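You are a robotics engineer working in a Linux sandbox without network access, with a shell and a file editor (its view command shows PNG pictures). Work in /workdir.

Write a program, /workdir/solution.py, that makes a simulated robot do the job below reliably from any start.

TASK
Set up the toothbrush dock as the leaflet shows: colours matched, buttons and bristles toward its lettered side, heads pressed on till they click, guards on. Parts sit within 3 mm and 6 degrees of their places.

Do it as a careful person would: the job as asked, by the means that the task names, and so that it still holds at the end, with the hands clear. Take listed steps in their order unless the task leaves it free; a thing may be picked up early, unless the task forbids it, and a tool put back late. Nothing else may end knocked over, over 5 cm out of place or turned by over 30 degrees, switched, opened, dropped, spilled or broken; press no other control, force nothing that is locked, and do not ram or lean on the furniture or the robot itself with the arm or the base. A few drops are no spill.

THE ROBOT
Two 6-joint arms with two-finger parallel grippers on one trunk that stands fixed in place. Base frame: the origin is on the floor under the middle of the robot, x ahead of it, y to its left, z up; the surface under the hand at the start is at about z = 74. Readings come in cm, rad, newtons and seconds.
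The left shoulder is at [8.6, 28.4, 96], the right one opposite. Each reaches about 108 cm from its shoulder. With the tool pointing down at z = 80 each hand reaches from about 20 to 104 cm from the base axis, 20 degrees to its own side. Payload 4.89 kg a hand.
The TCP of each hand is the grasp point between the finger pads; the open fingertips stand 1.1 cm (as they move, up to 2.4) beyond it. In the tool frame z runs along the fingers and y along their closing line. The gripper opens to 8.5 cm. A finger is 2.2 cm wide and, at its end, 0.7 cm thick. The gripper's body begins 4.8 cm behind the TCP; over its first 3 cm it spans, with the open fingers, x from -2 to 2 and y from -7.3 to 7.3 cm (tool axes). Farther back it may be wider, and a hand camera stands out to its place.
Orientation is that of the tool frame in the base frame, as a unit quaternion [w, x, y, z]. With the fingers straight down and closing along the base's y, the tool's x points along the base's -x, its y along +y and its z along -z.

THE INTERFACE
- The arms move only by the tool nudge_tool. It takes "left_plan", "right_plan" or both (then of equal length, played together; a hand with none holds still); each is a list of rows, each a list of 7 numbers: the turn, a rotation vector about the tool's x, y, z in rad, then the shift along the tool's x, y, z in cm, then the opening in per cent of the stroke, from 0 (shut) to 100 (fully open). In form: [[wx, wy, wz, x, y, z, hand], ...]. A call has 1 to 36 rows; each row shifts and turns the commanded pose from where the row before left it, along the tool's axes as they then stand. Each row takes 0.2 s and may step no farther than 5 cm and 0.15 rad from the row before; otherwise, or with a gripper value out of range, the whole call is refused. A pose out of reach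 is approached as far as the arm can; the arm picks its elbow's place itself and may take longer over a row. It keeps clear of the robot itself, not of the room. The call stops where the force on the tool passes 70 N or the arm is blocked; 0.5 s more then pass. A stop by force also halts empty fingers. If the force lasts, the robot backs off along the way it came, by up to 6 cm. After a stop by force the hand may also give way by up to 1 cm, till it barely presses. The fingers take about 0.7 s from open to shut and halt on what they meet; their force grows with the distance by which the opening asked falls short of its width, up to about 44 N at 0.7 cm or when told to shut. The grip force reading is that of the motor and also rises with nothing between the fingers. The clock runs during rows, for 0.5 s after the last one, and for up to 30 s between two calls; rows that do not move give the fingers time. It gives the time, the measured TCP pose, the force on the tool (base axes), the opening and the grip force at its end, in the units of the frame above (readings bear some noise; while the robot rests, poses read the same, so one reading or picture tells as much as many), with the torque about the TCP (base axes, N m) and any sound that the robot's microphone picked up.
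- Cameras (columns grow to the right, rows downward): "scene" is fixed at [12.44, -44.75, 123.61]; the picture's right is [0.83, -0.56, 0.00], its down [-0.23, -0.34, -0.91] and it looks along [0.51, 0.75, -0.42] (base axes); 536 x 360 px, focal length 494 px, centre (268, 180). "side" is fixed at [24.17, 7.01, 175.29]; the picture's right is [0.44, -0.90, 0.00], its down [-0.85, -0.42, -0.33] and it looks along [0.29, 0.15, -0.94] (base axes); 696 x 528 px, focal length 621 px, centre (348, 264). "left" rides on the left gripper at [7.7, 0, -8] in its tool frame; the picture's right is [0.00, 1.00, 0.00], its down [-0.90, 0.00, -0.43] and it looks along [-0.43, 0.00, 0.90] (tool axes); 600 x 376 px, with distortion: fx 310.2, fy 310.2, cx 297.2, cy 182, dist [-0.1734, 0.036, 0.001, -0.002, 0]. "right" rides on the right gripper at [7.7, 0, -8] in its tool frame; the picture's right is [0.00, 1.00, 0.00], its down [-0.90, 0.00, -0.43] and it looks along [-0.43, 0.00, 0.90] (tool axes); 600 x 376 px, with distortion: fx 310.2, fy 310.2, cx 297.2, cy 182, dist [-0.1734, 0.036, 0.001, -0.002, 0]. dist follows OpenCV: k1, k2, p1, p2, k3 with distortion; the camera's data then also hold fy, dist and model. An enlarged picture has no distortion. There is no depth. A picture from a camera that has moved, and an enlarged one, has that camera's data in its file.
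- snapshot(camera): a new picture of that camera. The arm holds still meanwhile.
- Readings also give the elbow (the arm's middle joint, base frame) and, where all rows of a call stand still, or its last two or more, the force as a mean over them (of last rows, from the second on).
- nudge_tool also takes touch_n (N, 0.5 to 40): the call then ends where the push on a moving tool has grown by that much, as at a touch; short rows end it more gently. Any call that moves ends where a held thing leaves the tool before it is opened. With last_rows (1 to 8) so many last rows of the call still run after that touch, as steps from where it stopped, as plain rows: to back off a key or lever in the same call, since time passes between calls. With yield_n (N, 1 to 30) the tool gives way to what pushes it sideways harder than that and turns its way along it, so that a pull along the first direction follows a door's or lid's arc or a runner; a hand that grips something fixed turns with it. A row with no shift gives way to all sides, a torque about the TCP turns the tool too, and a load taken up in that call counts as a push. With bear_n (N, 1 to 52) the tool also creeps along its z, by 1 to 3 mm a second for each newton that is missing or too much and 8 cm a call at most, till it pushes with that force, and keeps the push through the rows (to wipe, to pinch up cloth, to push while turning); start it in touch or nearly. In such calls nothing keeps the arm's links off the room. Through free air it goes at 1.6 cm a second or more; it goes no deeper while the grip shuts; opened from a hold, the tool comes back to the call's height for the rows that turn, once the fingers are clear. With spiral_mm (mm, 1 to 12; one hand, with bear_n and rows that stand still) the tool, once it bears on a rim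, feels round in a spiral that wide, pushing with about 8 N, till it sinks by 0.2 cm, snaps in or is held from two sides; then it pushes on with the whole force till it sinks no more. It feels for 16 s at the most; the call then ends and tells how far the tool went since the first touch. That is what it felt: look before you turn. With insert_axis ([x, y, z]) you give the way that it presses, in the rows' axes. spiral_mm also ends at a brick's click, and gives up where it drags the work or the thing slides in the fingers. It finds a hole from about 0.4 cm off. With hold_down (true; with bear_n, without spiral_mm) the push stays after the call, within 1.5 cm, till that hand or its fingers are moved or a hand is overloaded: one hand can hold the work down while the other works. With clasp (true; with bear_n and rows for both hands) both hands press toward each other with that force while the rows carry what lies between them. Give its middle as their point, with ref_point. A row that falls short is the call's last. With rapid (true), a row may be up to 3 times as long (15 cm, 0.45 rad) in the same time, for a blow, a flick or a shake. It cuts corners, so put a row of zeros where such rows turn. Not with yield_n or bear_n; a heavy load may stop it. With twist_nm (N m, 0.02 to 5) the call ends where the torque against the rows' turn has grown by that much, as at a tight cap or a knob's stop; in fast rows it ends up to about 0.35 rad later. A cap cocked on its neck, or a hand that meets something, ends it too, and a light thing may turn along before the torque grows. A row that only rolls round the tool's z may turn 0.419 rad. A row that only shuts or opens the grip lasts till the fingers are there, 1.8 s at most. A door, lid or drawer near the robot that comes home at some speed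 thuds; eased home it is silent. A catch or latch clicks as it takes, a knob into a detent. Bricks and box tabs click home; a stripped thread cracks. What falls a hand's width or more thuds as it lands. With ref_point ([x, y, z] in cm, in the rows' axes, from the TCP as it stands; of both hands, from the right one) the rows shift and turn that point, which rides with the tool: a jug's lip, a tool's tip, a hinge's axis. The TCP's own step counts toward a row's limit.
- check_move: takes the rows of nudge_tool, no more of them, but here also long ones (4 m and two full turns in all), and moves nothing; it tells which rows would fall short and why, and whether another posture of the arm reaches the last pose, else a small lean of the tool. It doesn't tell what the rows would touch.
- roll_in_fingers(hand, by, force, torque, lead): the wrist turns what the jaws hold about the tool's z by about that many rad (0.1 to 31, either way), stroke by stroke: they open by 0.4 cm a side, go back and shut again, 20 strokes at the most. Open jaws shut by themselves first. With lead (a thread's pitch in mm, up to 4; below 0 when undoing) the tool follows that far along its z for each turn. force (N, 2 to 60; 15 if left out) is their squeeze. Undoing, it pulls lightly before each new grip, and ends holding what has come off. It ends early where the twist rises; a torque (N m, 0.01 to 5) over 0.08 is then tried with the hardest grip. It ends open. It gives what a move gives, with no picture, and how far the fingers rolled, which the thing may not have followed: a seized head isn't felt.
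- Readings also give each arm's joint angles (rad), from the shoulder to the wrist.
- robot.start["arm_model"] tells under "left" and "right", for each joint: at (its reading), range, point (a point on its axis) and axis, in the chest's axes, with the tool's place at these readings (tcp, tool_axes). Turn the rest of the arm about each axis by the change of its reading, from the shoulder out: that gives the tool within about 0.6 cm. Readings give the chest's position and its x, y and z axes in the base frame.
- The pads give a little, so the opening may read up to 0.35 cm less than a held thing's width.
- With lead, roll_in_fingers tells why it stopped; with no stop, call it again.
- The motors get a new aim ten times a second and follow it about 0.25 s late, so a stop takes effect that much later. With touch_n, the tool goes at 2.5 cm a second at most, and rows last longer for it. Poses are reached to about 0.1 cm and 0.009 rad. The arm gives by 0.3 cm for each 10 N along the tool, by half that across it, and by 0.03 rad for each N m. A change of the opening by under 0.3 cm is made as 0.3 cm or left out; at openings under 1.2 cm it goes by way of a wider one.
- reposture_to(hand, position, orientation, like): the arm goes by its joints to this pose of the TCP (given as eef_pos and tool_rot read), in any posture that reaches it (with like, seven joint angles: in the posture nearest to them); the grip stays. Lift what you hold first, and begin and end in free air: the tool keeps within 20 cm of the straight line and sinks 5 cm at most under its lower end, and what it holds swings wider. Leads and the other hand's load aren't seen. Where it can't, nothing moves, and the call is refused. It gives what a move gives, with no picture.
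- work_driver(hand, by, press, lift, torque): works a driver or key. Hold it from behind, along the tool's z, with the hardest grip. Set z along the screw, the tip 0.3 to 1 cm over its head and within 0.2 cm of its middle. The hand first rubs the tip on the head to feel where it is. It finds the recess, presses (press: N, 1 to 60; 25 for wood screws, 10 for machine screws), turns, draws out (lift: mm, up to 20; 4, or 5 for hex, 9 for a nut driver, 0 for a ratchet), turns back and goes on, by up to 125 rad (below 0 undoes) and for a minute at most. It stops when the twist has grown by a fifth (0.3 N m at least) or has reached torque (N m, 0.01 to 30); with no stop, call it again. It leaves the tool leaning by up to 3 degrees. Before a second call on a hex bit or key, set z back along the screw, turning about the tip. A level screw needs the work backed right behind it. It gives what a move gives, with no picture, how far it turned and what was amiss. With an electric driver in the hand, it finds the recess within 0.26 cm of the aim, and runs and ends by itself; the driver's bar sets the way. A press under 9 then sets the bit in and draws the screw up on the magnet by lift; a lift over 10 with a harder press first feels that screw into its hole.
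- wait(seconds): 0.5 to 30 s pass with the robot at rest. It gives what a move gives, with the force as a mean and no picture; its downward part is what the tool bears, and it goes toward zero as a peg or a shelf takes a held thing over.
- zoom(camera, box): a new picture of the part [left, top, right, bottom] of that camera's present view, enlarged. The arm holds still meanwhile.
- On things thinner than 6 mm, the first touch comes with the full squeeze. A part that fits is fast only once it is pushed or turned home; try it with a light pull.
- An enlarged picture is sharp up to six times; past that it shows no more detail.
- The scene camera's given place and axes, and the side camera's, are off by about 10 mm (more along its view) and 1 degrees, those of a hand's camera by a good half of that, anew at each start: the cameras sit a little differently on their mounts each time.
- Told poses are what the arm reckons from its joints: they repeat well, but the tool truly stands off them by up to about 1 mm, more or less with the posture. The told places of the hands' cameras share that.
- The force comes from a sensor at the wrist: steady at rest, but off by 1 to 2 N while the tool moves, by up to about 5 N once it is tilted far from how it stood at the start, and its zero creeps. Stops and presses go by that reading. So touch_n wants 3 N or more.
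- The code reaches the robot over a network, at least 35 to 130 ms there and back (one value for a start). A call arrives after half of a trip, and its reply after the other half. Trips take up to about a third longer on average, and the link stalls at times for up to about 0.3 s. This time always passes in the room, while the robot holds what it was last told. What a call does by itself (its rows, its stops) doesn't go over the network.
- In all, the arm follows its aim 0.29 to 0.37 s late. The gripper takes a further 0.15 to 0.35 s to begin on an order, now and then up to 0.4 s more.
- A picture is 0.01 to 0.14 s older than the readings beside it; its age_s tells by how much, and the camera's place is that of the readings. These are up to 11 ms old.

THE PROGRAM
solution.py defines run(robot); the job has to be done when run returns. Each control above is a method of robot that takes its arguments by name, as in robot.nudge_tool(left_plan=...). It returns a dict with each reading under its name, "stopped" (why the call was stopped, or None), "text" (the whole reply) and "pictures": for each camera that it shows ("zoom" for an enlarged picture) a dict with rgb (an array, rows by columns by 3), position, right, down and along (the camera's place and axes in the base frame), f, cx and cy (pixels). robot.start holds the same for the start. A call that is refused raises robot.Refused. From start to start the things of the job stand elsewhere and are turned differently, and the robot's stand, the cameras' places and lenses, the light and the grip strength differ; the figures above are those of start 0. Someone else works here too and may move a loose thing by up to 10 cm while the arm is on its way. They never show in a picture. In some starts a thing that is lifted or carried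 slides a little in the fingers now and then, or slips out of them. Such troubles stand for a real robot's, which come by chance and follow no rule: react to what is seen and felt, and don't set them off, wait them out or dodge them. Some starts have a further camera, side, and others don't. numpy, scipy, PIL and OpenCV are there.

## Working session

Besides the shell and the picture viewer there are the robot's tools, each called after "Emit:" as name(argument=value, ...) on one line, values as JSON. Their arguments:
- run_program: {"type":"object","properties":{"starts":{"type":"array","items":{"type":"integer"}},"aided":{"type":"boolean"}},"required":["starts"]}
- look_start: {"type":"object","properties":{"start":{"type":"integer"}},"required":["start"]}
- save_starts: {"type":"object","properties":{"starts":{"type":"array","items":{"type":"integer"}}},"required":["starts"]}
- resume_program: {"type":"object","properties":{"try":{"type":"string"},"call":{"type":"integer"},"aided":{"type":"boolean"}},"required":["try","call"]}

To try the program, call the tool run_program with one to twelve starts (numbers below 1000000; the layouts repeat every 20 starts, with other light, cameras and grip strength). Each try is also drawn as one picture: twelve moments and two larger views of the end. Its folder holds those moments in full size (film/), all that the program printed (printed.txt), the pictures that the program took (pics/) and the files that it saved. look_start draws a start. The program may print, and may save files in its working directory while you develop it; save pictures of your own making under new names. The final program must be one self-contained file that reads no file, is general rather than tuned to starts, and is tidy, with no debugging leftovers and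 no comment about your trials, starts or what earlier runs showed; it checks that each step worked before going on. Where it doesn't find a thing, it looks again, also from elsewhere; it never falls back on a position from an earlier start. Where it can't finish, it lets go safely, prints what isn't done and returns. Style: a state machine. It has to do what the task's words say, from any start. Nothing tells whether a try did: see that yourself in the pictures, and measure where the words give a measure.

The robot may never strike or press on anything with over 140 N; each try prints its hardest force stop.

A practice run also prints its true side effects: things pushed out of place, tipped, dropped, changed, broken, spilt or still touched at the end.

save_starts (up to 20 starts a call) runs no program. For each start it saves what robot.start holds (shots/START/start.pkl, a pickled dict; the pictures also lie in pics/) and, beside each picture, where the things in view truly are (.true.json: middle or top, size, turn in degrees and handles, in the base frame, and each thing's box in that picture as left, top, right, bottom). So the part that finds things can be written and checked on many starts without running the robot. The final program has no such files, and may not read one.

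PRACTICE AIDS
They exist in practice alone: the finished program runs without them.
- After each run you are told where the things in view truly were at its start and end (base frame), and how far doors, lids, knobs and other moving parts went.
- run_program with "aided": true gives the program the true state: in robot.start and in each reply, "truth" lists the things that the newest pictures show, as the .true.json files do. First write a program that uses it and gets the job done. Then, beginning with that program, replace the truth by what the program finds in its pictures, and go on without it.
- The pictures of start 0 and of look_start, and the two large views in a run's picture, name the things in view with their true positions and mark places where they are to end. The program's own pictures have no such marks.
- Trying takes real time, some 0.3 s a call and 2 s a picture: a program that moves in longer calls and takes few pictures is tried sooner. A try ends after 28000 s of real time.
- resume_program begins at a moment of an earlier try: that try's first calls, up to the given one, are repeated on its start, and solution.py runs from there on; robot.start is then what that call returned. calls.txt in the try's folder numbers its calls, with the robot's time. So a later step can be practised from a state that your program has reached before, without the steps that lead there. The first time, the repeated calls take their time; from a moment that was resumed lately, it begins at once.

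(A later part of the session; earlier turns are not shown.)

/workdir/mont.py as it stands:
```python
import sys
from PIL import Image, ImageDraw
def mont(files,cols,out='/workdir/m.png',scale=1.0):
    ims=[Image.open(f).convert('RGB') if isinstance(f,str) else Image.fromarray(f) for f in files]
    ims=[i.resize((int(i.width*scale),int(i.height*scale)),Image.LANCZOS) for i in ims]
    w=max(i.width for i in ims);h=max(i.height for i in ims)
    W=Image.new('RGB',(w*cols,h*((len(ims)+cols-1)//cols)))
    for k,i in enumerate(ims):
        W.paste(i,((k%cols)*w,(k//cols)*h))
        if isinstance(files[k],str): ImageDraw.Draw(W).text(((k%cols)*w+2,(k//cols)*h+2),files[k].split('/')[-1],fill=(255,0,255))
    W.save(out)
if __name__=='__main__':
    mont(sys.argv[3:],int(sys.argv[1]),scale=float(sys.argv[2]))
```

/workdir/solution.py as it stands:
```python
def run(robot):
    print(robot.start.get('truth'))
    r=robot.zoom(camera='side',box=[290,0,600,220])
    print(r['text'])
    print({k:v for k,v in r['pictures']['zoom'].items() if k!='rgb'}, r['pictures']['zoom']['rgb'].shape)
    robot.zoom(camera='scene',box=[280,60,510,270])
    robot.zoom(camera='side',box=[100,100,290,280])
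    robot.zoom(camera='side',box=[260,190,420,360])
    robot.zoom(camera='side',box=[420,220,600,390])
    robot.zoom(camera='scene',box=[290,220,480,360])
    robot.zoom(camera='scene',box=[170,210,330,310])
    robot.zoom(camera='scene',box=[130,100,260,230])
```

View /workdir/m1.png

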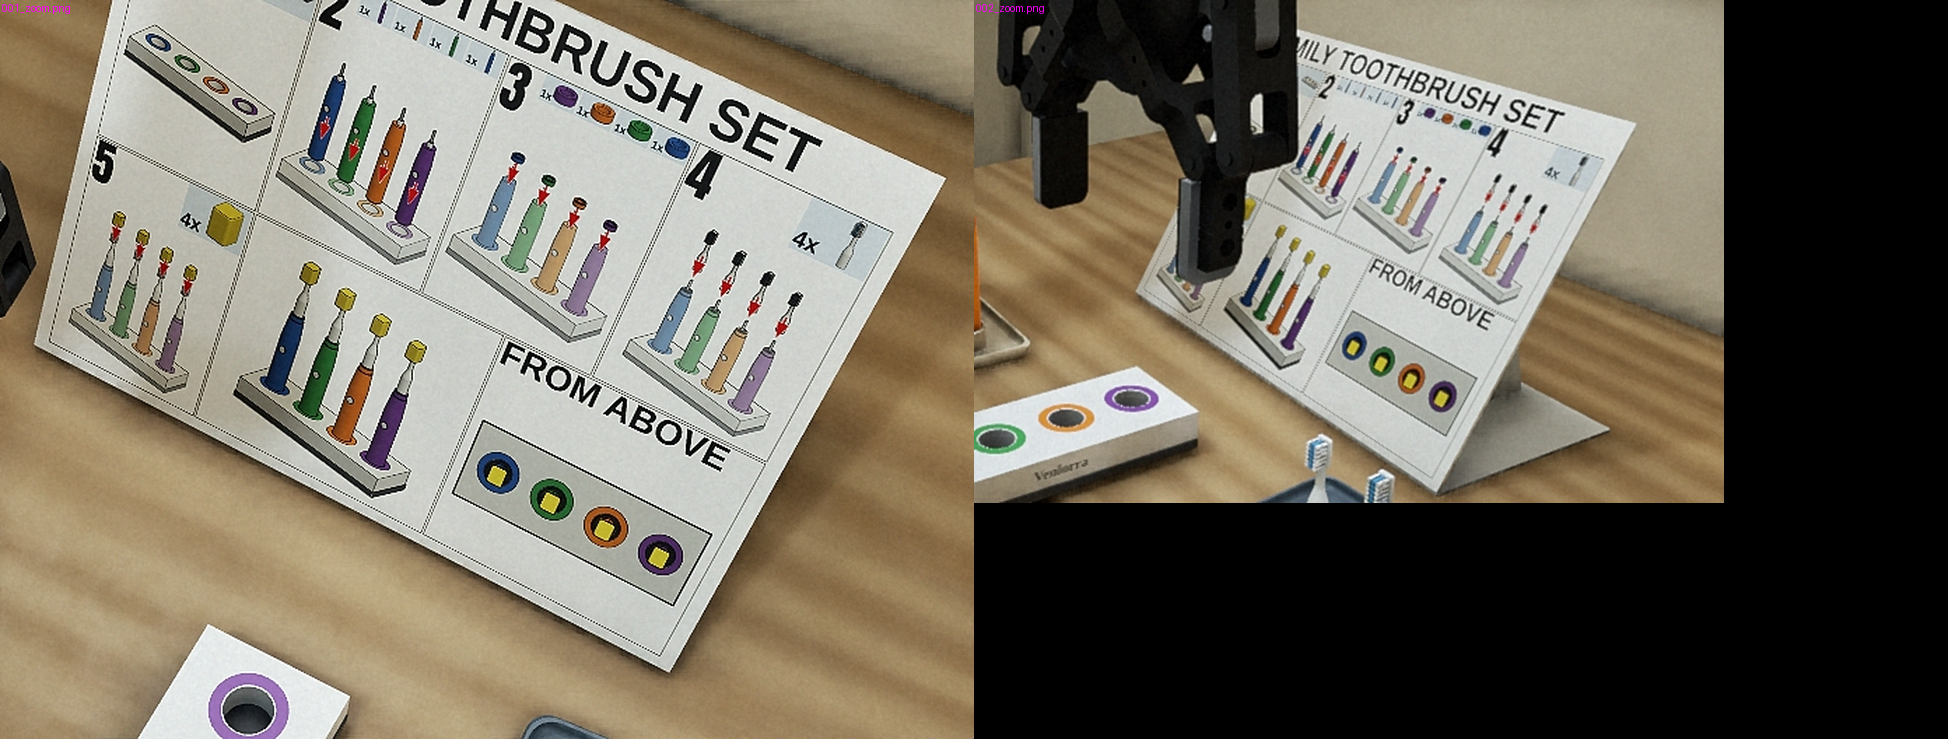

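View /workdir/m.png

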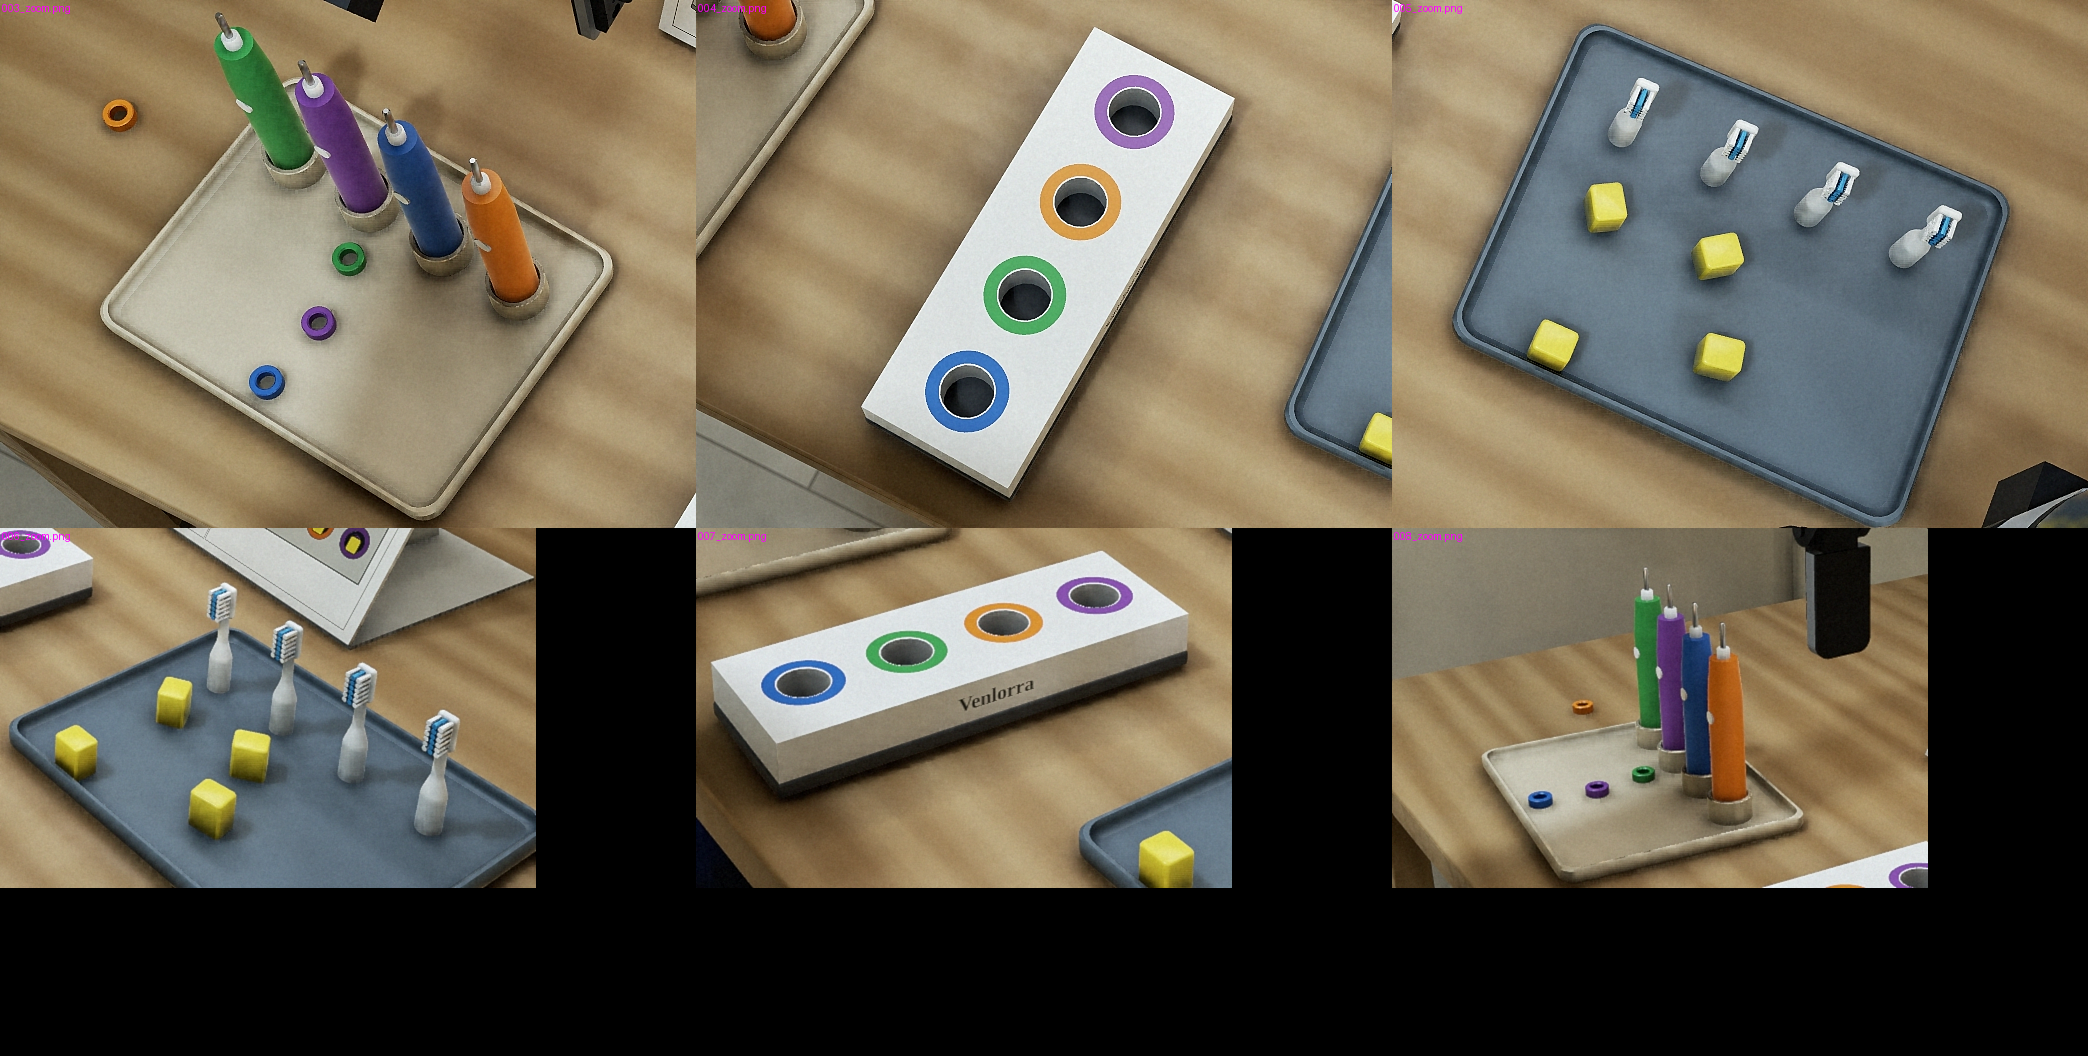

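```bash
cd /workdir; mkdir -p dev; cat > dev/base.py <<'E'
import time, pickle
import numpy as np, cv2
from scipy.spatial.transform import Rotation as Rot
np.set_printoptions(precision=3,suppress=True,linewidth=200)
def quat(q): return Rot.from_quat([q[1],q[2],q[3],q[0]]).as_matrix()
def rz(a): return Rot.from_euler('z',a,degrees=True).as_matrix()
def ry(a): return Rot.from_euler('y',a,degrees=True).as_matrix()
def rx(a): return Rot.from_euler('x',a,degrees=True).as_matrix()
DOWN=np.diag([-1.,1,-1])
class Bot:
    def __init__(s,robot):
        s.r=robot; s.last=robot.start; s.open={'left':100,'right':100}
    def pose(s,h): return np.array(s.last[h+'_eef_pos']),quat(s.last[h+'_tool_rot'])
    def show(s,h,tag=''):
        l=s.last
        print(tag,'t',l['time_s'],'p',l[h+'_eef_pos'],'q',l[h+'_tool_rot'],'F',l[h+'_force'],'T',l[h+'_torque'],'gap',l[h+'_finger_gap'],l[h+'_finger_force'],'stop',l['stopped'])
    def rows(s,h,p1,R1,step=4.,turn=.14,o=None):
        p0,R0=s.pose(h)
        if o is not None: s.open[h]=o
        w=Rot.from_matrix(R0.T@R1).as_rotvec()
        n=int(max(1,np.ceil(np.linalg.norm(p1-p0)/step),np.ceil(np.linalg.norm(w)/turn)))
        rows=[];R=R0
        for i in range(n):
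            rows.append([*(w/n),*(R.T@(p1-p0)/n),s.open[h]]); R=R@Rot.from_rotvec(w/n).as_matrix()
        return [[float(v) for v in r] for r in rows]
    def go(s,h,p1,R1=None,step=4.,o=None,still=0,**kw):
        if R1 is None: R1=s.pose(h)[1]
        rows=s.rows(h,np.array(p1,float),R1,step,o=o)+[[0,0,0,0,0,0,s.open[h]]]*still
        for i in range(0,len(rows),36):
            t=time.time()
            s.last=s.r.nudge_tool(**{h+'_plan':rows[i:i+36]},**kw)
            if s.last['stopped']: break
        return s.last
    def grip(s,h,o):
        s.open[h]=o
        s.last=s.r.nudge_tool(**{h+'_plan':[[0,0,0,0,0,0,o]]})
        return s.last
    def zoomat(s,cam,P,half):
        """zoom on world point, half = half width in cm"""
        p,R=s.pose(cam)
        c=p+R@np.array([7.7,0,-8]); A=R@np.array([[0,1,0],[-.903,0,-.43],[-.43,0,.903]]).T
        v=A.T@(np.array(P)-c); x,y=v[0]/v[2],v[1]/v[2]; r2=x*x+y*y; k=1-.1734*r2+.036*r2*r2
        u,w=297+310*x*k,182+310*y*k; hw=max(50,310*half/v[2]); hh=hw*376/600
        u=np.clip(u,hw,600-hw); w=np.clip(w,hh,376-hh)
        return s.r.zoom(camera=cam,box=[int(u-hw),int(w-hh),int(u+hw),int(w+hh)])
E
cat > dev/e1.py <<'E'
def run(robot):
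    b=Bot(robot)
    t=time.time()
    r=b.go('left',[50,45,108],DOWN@rz(30)); b.show('left'); print(r['text'],list(r['pictures']),time.time()-t, list(r))
    print(Rot.from_matrix(DOWN.T@b.pose('left')[1]).as_rotvec(degrees=True))
    r=b.go('left',[50,45,108],DOWN); b.show('left')
    r=b.go('left',[50,45,108],DOWN); b.show('left')
    r=b.go('left',[50,45,108],DOWN); b.show('left')
    for i in range(3):
        b.last=robot.nudge_tool(left_plan=[[0,0,0,0,0,0,100]]); b.show('left')
    for i in range(3):
        b.last=robot.nudge_tool(left_plan=[[0,0,0,0.03,0,0,100]]); b.show('left')
    t=time.time()
    r=robot.snapshot(camera='left'); print(r['text'],list(r),time.time()-t)
    # camera looking horizontally at the handles
    R=DOWN@ry(-40)
    print(R[:,2])
    b.go('left',[50,43,108],R); b.show('left')
    b.go('left',[50,43,88],R); b.show('left')
    robot.snapshot(camera='left')
    b.zoomat('left',[58.6,43,89],3)
    b.zoomat('left',[58.6,43,83],5)
    b.zoomat('left',[58.6,43,76],5)
    b.go('left',[50,43,105],R)
    b.go('left',[58.6,43,96],DOWN); b.show('left')
    robot.snapshot(camera='left')
    b.zoomat('left',[58.6,43,89],3)
    b.go('left',[50,50,105],DOWN)
    b.go('right',[57,-1.7,108],R)
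    b.go('right',[57,-1.7,84],R); b.show('right')
    robot.snapshot(camera='right')
    b.zoomat('right',[64.7,-1.7,78.4],6)
    b.zoomat('right',[64.7,-1.7,81],2)
    b.go('right',[55,-5.6,100],DOWN)
    b.go('right',[55.1,-5.6,82],DOWN)
    robot.snapshot(camera='right')
    b.zoomat('right',[55.1,-5.6,75.7],2)
    b.go('right',[55,-5.6,100],DOWN)
    b.go('right',[53,22,95],DOWN)
    b.go('right',[58,22,85],DOWN)
    robot.snapshot(camera='right')
    b.zoomat('right',[50.3,22.5,77],2)
    b.zoomat('right',[55.9,22.3,77],2)
E
cat dev/base.py dev/e1.py > solution.py
```

```text
(no output)
```

Emit:
run_program(starts=[0])

```text
start 0: the program ran to its end; ended at 34 s after 37 calls; force stops 0; side effects: none; picture: runs/003_start0/film.png
truly, at the start (base frame, cm): toothbrush dock middle [53.1, 22.4, 75.8], turned -3.0 degrees; blue toothbrush handle middle [59.2, 48.6, 82.7], turned -96.0 degrees; blue marker ring middle [46.8, 53.5, 75.0], turned -128.0 degrees; bristle guard middle [60.2, -3.5, 75.7], turned -143.0 degrees; green toothbrush handle middle [60.3, 59.7, 82.7], turned -96.0 degrees; green marker ring middle [56.0, 53.3, 75.0], turned -102.0 degrees; bristle guard middle [51.9, 2.4, 75.7], turned 1.0 degrees; orange toothbrush handle middle [58.6, 43.0, 82.7], turned -96.0 degrees; orange marker ring middle [58.4, 71.8, 74.4], turned -109.0 degrees; bristle guard middle [55.1, -5.6, 75.7], turned -169.0 degrees; purple toothbrush handle middle [59.8, 54.1, 82.7], turned -96.0 degrees; purple marker ring middle [51.5, 52.8, 75.0], turned 138.0 degrees; bristle guard middle [60.1, 2.9, 75.7], turned -58.0 degrees; brush head middle [64.5, 3.7, 78.4], turned -89.0 degrees; brush head middle [64.7, -1.7, 78.4], turned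 -89.0 degrees; brush head middle [64.8, -7.1, 78.4], turned -89.0 degrees
truly, at the end (base frame, cm): toothbrush dock middle [53.1, 22.4, 75.8], turned -3.0 degrees; blue toothbrush handle middle [59.2, 48.6, 82.7], turned -96.0 degrees; blue marker ring middle [46.8, 53.5, 75.0], turned -128.0 degrees; bristle guard middle [60.2, -3.5, 75.7], turned -143.0 degrees; green toothbrush handle middle [60.3, 59.7, 82.7], turned -96.0 degrees; green marker ring middle [56.0, 53.3, 75.0], turned -102.0 degrees; bristle guard middle [51.9, 2.4, 75.7], turned 1.0 degrees; orange toothbrush handle middle [58.6, 43.0, 82.7], turned -96.0 degrees; orange marker ring middle [58.4, 71.8, 74.4], turned -109.0 degrees; bristle guard middle [55.1, -5.6, 75.7], turned -169.0 degrees; purple toothbrush handle middle [59.8, 54.1, 82.7], turned -96.0 degrees; purple marker ring middle [51.5, 52.8, 75.0], turned 138.0 degrees; bristle guard middle [60.1, 2.9, 75.7], turned -58.0 degrees; brush head middle [64.5, 3.7, 78.4], turned -89.0 degrees; brush head middle [64.7, -1.7, 78.4], turned -89.0 degrees; brush head middle [64.8, -7.1, 78.4], turned -89.0 degrees
01]
right_finger_gap: 8.52
right_finger_force: 0.0
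right_joint angles: [0.471, -0.168, 0.0, 1.868, 1.7, 1.571, 0.469]
right_elbow: [-0.59, -44.6, 137.91]
left joints allow a turn about the tool's z of: [2.094, -3.84]
chest position: [0.0, 0.02, 95.99]
chest axes: [[1.0, 0.0001, 0.0001], [-0.0001, 1.0, 0.0], [-0.0001, 0.0, 1.0]] [] 0.8037657737731934 ['stopped', 'text', 'time_s', 'left_eef_pos', 'left_tool_rot', 'left_force', 'left_torque', 'left_finger_gap', 'left_finger_force', 'left_joint angles', 'left_elbow', 'right_eef_pos', 'right_tool_rot', 'right_force', 'right_torque', 'right_finger_gap', 'right_finger_force', 'right_joint angles', 'right_elbow', "left joints allow a turn about the tool's z of", 'chest position', 'chest axes', 'pictures']
[ 0.232  0.    29.796]
 t 3.1 p [49.99, 44.98, 108.0] q [0.0, 0.003, 1.0, 0.002] F [-0.5, 0.3, 0.2] T [-0.04, -0.08, -0.02] gap 8.52 0.1 stop None
 t 4.1 p [49.99, 44.98, 108.0] q [0.0, -0.002, 1.0, 0.002] F [-0.6, 0.3, 0.0] T [-0.04, -0.08, -0.01] gap 8.52 0.0 stop None
 t 5.0 p [49.99, 44.98, 108.0] q [0.0, -0.002, 1.0, 0.002] F [-0.8, 0.4, -0.3] T [-0.04, -0.12, -0.02] gap 8.52 0.0 stop None
 t 6.0 p [49.99, 44.98, 108.0] q [0.0, -0.002, 1.0, 0.002] F [-0.7, 0.5, -0.2] T [-0.07, -0.09, -0.02] gap 8.52 0.0 stop None
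 t 6.9 p [49.99, 44.98, 108.0] q [0.0, -0.002, 1.0, 0.002] F [-1.1, 0.6, -0.1] T [-0.09, -0.16, -0.01] gap 8.52 0.1 stop None
 t 7.9 p [49.99, 44.98, 108.0] q [0.0, -0.002, 1.0, 0.002] F [-0.7, 0.3, -0.1] T [-0.05, -0.1, -0.02] gap 8.52 0.0 stop None
 t 8.8 p [49.99, 44.98, 108.0] q [0.0, -0.002, 1.0, 0.002] F [-0.8, 0.5, -0.2] T [-0.07, -0.12, -0.02] gap 8.52 0.0 stop None
 t 9.8 p [49.95, 45.03, 108.02] q [0.0, -0.002, 1.0, 0.002] F [0.0, 0.4, -0.4] T [-0.05, -0.01, -0.01] gap 8.52 0.0 stop None
 t 10.7 p [49.96, 45.02, 108.02] q [0.0, -0.002, 1.0, 0.002] F [0.1, 0.3, -0.1] T [-0.04, 0.0, -0.02] gap 8.52 0.1 stop None
taken ['stopped', 'text', 'taken', 'pictures'] 0.5909264087677002
[ 0.643  0.    -0.766]
 t 12.5 p [49.94, 43.01, 107.98] q [0.342, 0.0, 0.94, -0.004] F [2.5, -2.0, -2.2] T [0.22, 0.05, 0.2] gap 8.52 0.0 stop None
 t 14.3 p [50.0, 43.01, 88.04] q [0.344, 0.002, 0.939, -0.001] F [3.4, -0.9, -2.0] T [0.1, 0.16, 0.12] gap 8.52 0.0 stop None
 t 18.3 p [58.58, 43.02, 95.95] q [0.0, -0.002, 1.0, 0.002] F [-0.3, 0.0, -0.1] T [0.0, -0.04, -0.02] gap 8.52 0.1 stop None
 t 24.1 p [57.1, -1.72, 83.99] q [0.343, -0.003, 0.939, 0.0] F [-1.8, -1.5, 0.7] T [0.21, -0.1, 0.16] gap 8.52 0.2 stop None
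```

```bash
cd /workdir; ls runs/003_start0/pics/*.png; head -30 runs/003_start0/printed.txt; python3 mont.py 3 1 $(ls runs/003_start0/pics/*.png | tail -14)
```

```text
runs/003_start0/pics/000_left.png
runs/003_start0/pics/000_right.png
runs/003_start0/pics/000_scene.png
runs/003_start0/pics/000_side.png
runs/003_start0/pics/013_left.png
runs/003_start0/pics/016_left.png
runs/003_start0/pics/017_zoom.png
runs/003_start0/pics/018_zoom.png
runs/003_start0/pics/019_zoom.png
runs/003_start0/pics/023_left.png
runs/003_start0/pics/024_zoom.png
runs/003_start0/pics/029_right.png
runs/003_start0/pics/030_zoom.png
runs/003_start0/pics/031_zoom.png
runs/003_start0/pics/035_right.png
runs/003_start0/pics/036_zoom.png
runs/003_start0/pics/041_right.png
runs/003_start0/pics/042_zoom.png
runs/003_start0/pics/043_zoom.png
 t 1.6 p [49.99, 45.02, 108.0] q [0.0, 0.257, 0.966, -0.002] F [0.3, 0.6, -0.1] T [-0.06, 0.05, -0.02] gap 8.52 0.0 stop None
time_s: 1.6
left_eef_pos: [49.99, 45.02, 108.0]
left_tool_rot: [0.0, 0.257, 0.966, -0.002]
left_force: [0.3, 0.6, -0.1]
left_torque: [-0.06, 0.05, -0.02]
left_finger_gap: 8.52
left_finger_force: 0.0
left_joint angles: [-0.379, -0.159, 0.0, 1.876, 1.716, 1.567, -0.901]
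left_elbow: [0.01, 38.9, 138.01]
right_eef_pos: [37.17, -11.08, 108.64]
right_tool_rot: [0.0, 0.0, 1.0, 0.0]
right_force: [0.2, 0.3, -0.1]
right_torque: [-0.03, 0.03, 0.01]
right_finger_gap: 8.52
right_finger_force: 0.0
right_joint angles: [0.471, -0.168, 0.0, 1.868, 1.7, 1.571, 0.469]
right_elbow: [-0.59, -44.6, 137.91]
left joints allow a turn about the tool's z of: [2.094, -3.84]
chest position: [0.0, 0.02, 95.99]
chest axes: [[1.0, 0.0001, 0.0001], [-0.0001, 1.0, 0.0], [-0.0001, 0.0, 1.0]] [] 0.8037657737731934 ['stopped', 'text', 'time_s', 'left_eef_pos', 'left_tool_rot', 'left_force', 'left_torque', 'left_finger_gap', 'left_finger_force', 'left_joint angles', 'left_elbow', 'right_eef_pos', 'right_tool_rot', 'right_force', 'right_torque', 'right_finger_gap', 'right_finger_force', 'right_joint angles', 'right_elbow', "left joints allow a turn about the tool's z of", 'chest position', 'chest axes', 'pictures']
[ 0.232  0.    29.796]
 t 3.1 p [49.99, 44.98, 108.0] q [0.0, 0.003, 1.0, 0.002] F [-0.5, 0.3, 0.2] T [-0.04, -0.08, -0.02] gap 8.52 0.1 stop None
 t 4.1 p [49.99, 44.98, 108.0] q [0.0, -0.002, 1.0, 0.002] F [-0.6, 0.3, 0.0] T [-0.04, -0.08, -0.01] gap 8.52 0.0 stop None
 t 5.0 p [49.99, 44.98, 108.0] q [0.0, -0.002, 1.0, 0.002] F [-0.8, 0.4, -0.3] T [-0.04, -0.12, -0.02] gap 8.52 0.0 stop None
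 t 6.0 p [49.99, 44.98, 108.0] q [0.0, -0.002, 1.0, 0.002] F [-0.7, 0.5, -0.2] T [-0.07, -0.09, -0.02] gap 8.52 0.0 stop None
 t 6.9 p [49.99, 44.98, 108.0] q [0.0, -0.002, 1.0, 0.002] F [-1.1, 0.6, -0.1] T [-0.09, -0.16, -0.01] gap 8.52 0.1 stop None
 t 7.9 p [49.99, 44.98, 108.0] q [0.0, -0.002, 1.0, 0.002] F [-0.7, 0.3, -0.1] T [-0.05, -0.1, -0.02] gap 8.52 0.0 stop None
 t 8.8 p [49.99, 44.98, 108.0] q [0.0, -0.002, 1.0, 0.002] F [-0.8, 0.5, -0.2] T [-0.07, -0.12, -0.02] gap 8.52 0.0 stop None
 t 9.8 p [49.95, 45.03, 108.02] q [0.0, -0.002, 1.0, 0.002] F [0.0, 0.4, -0.4] T [-0.05, -0.01, -0.01] gap 8.52 0.0 stop None
```

View /workdir/m.png

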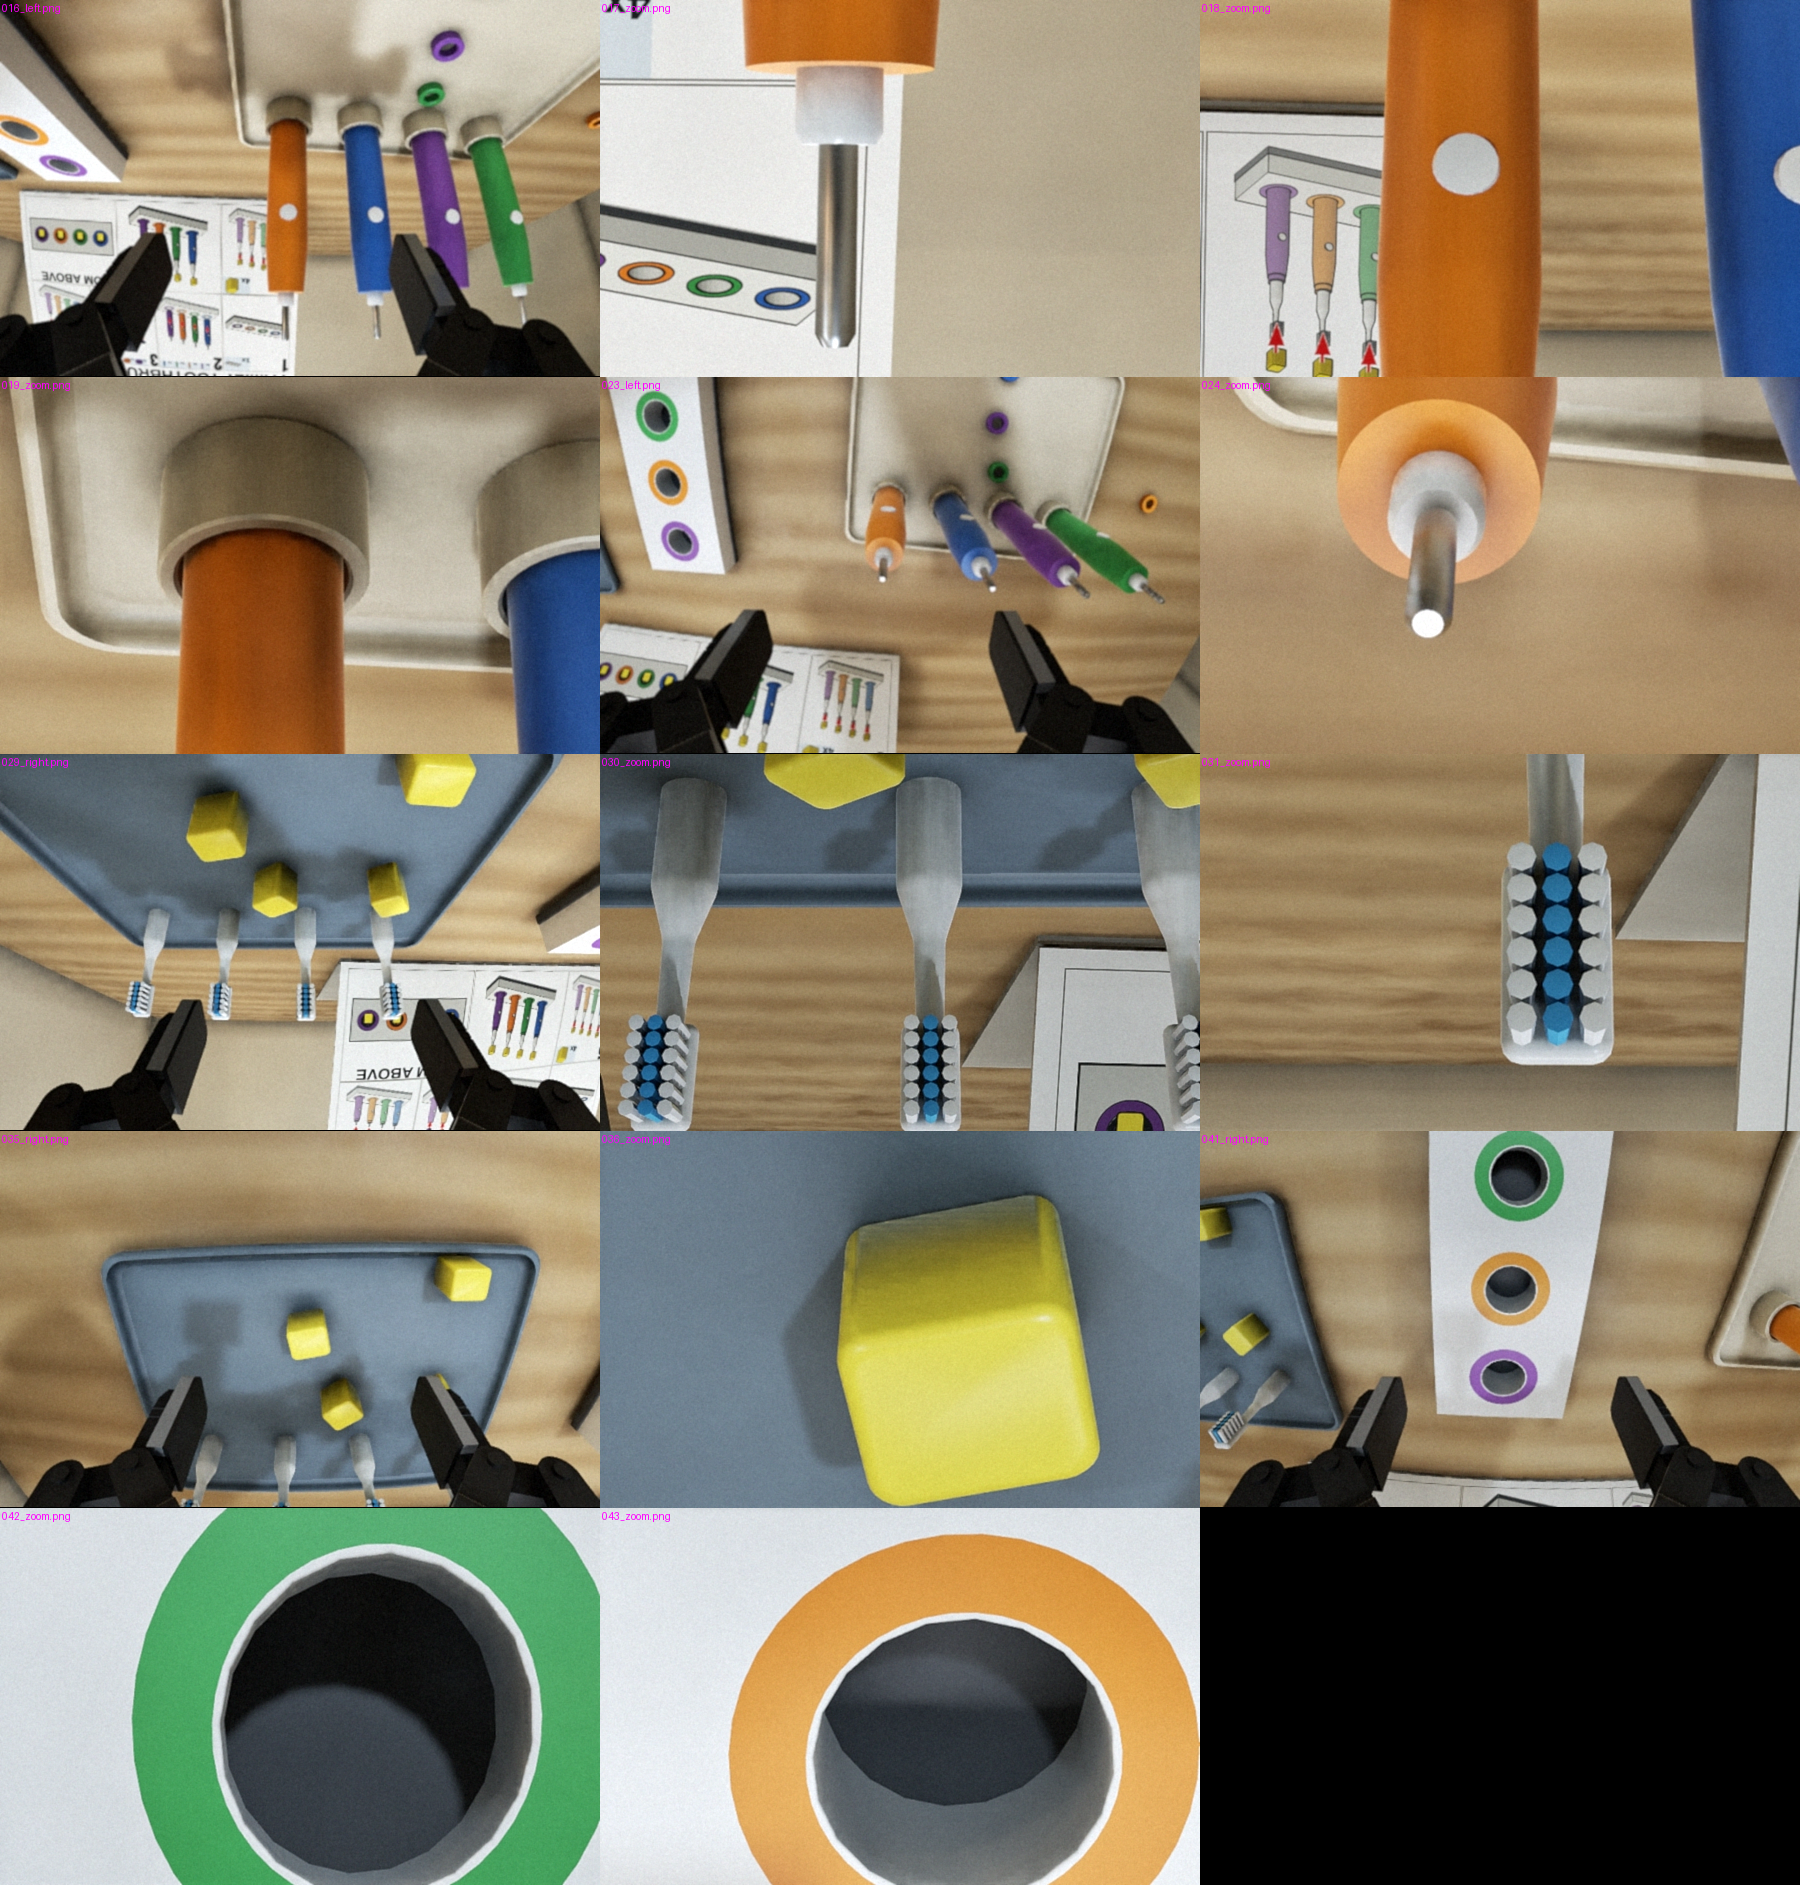

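```bash
cd /workdir; python3 mont.py 5 0.72 $(for i in $(seq 0 19); do echo shots/$i/pics/000_scene.png; done); python3 - <<'E'
import pickle
for s in range(20):
    d=pickle.load(open(f'/workdir/shots/{s}/start.pkl','rb'))
    p=d['pictures']
    print(s,p['scene']['position'],p['scene']['along'].round(2),p['scene']['f'],p['scene']['rgb'].shape[:2],'| side',p['side']['position'],'| L',p['left']['f'],p['left']['rgb'].shape[:2],p['left']['dist'][:2],d['left_tool_rot'],d['right_tool_rot'])
E
```

```text
0 [ 12.44 -44.75 123.61] [ 0.51  0.75 -0.42] 494.5 (360, 536) | side [ 24.17   7.01 175.29] | L 310.2 (376, 600) [-0.1734  0.036 ] [-0.001, 0.001, 1.0, 0.0] [0.0, 0.0, 1.0, 0.0]
1 [  2.47 -55.35 111.72] [ 0.6   0.74 -0.31] 494.5 (360, 536) | side [ 74.36  16.36 181.9 ] | L 310.2 (376, 600) [-0.1734  0.036 ] [0.0, 0.0, 1.0, 0.0] [0.0, 0.0, 1.0, 0.0]
2 [  2.73  82.75 108.29] [ 0.66 -0.71 -0.25] 454.4 (360, 536) | side [ 72.77  21.33 180.69] | L 310.2 (376, 600) [-0.1734  0.036 ] [0.0, 0.0, 1.0, 0.0] [0.0, 0.0, 1.0, -0.001]
3 [ 20.63  92.75 115.84] [ 0.4  -0.83 -0.39] 493.3 (360, 536) | side [ 81.16   1.71 170.04] | L 310.2 (376, 600) [-0.1734  0.036 ] [-0.001, -0.001, 1.0, 0.0] [0.0, 0.001, 1.0, 0.002]
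4 [ -0.84 -75.4  136.31] [ 0.55  0.72 -0.42] 494.5 (360, 536) | side [ 37.46 -13.25 211.93] | L 310.2 (376, 600) [-0.1734  0.036 ] [0.0, 0.0, 1.0, 0.0] [0.0, -0.001, 1.0, 0.001]
5 [  1.03  67.54 110.12] [ 0.69 -0.66 -0.29] 464.2 (360, 536) | side [ 43.08  25.55 177.76] | L 310.2 (376, 600) [-0.1734  0.036 ] [0.0, 0.0, 1.0, 0.0] [0.0, -0.001, 1.0, 0.0]
6 [  6.89 -57.05 129.64] [ 0.51  0.71 -0.48] 486.6 (360, 536) | side [ 28.31  13.89 187.32] | L 310.2 (376, 600) [-0.1734  0.036 ] [0.001, -0.001, 1.0, 0.0] [0.0, 0.001, 1.0, 0.0]
7 [ 22.69 -55.99 124.79] [ 0.5  0.7 -0.5] 494.5 (360, 536) | side [ 25.89  46.01 211.2 ] | L 310.2 (376, 600) [-0.1734  0.036 ] [0.0, 0.0, 1.0, 0.0] [0.0, 0.0, 1.0, 0.0]
8 [  6.47 -57.19 113.15] [ 0.61  0.72 -0.33] 494.5 (360, 536) | side [ 78.37 -23.56 207.9 ] | L 310.2 (376, 600) [-0.1734  0.036 ] [0.0, 0.0, 1.0, 0.0] [0.0, -0.001, 1.0, 0.0]
9 [  3.81  83.09 105.35] [ 0.66 -0.71 -0.22] 454.8 (360, 536) | side [ 72.32  12.45 180.34] | L 310.2 (376, 600) [-0.1734  0.036 ] [0.001, 0.0, 1.0, 0.0] [0.0, 0.0, 1.0, 0.0]
10 [ 11.71  96.93 109.28] [ 0.48 -0.83 -0.27] 483.8 (360, 536) | side [ 71.34  17.24 180.07] | L 310.2 (376, 600) [-0.1734  0.036 ] [0.0, 0.0, 1.0, 0.0] [0.0, 0.0, 1.0, 0.0]
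11 [  1.83  78.52 108.35] [ 0.66 -0.7  -0.27] 459.1 (360, 536) | side [ 88.73  26.02 180.02] | L 310.2 (376, 600) [-0.1734  0.036 ] [0.0, 0.0, 1.0, 0.0] [-0.001, 0.0, 1.0, 0.0]
12 [-11.52  72.97 119.16] [ 0.73 -0.56 -0.4 ] 477.6 (360, 536) | side [ 36.52  16.07 181.5 ] | L 310.2 (376, 600) [-0.1734  0.036 ] [0.0, 0.0, 1.0, 0.0] [0.0, 0.0, 1.0, 0.0]
13 [-12.29  83.71 116.6 ] [ 0.75 -0.58 -0.31] 433.9 (360, 536) | side [ 83.96  33.63 183.44] | L 310.2 (376, 600) [-0.1734  0.036 ] [0.0, 0.0, 1.0, 0.0] [-0.001, 0.001, 1.0, 0.002]
14 [  1.31  89.61 112.83] [ 0.52 -0.78 -0.35] 494.5 (360, 536) | side [ 27.11  -2.7  177.72] | L 310.2 (376, 600) [-0.1734  0.036 ] [0.0, 0.0, 1.0, 0.001] [0.0, 0.0, 1.0, 0.0]
15 [  7.64 -54.82 118.74] [ 0.62  0.7  -0.35] 494.5 (360, 536) | side [ 88.    22.64 182.33] | L 310.2 (376, 600) [-0.1734  0.036 ] [0.0, 0.0, 1.0, 0.0] [-0.001, 0.0, 1.0, 0.0]
16 [ 44.26  98.22 126.4 ] [ 0.21 -0.83 -0.52] 392.5 (360, 536) | side [ 29.86   5.23 173.83] | L 310.2 (376, 600) [-0.1734  0.036 ] [-0.001, 0.002, 1.0, 0.0] [-0.001, 0.0, 1.0, 0.0]
17 [ -9.54  71.09 125.62] [ 0.73 -0.54 -0.41] 494.5 (360, 536) | side [ 65.57  20.98 181.77] | L 310.2 (376, 600) [-0.1734  0.036 ] [0.0, 0.0, 1.0, 0.0] [0.001, -0.001, 1.0, 0.0]
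18 [-13.32  71.77 130.47] [ 0.6  -0.64 -0.49] 476.7 (360, 536) | side [ 19.41  -5.12 181.37] | L 310.2 (376, 600) [-0.1734  0.036 ] [-0.001, -0.001, 1.0, 0.0] [-0.001, -0.001, 1.0, 0.0]
19 [ -3.17  93.84 110.78] [ 0.64 -0.71 -0.28] 494.5 (360, 536) | side [ 37.31  28.21 183.51] | L 310.2 (376, 600) [-0.1734  0.036 ] [0.0, 0.0, 1.0, 0.0] [-0.001, -0.001, 1.0, 0.002]
```

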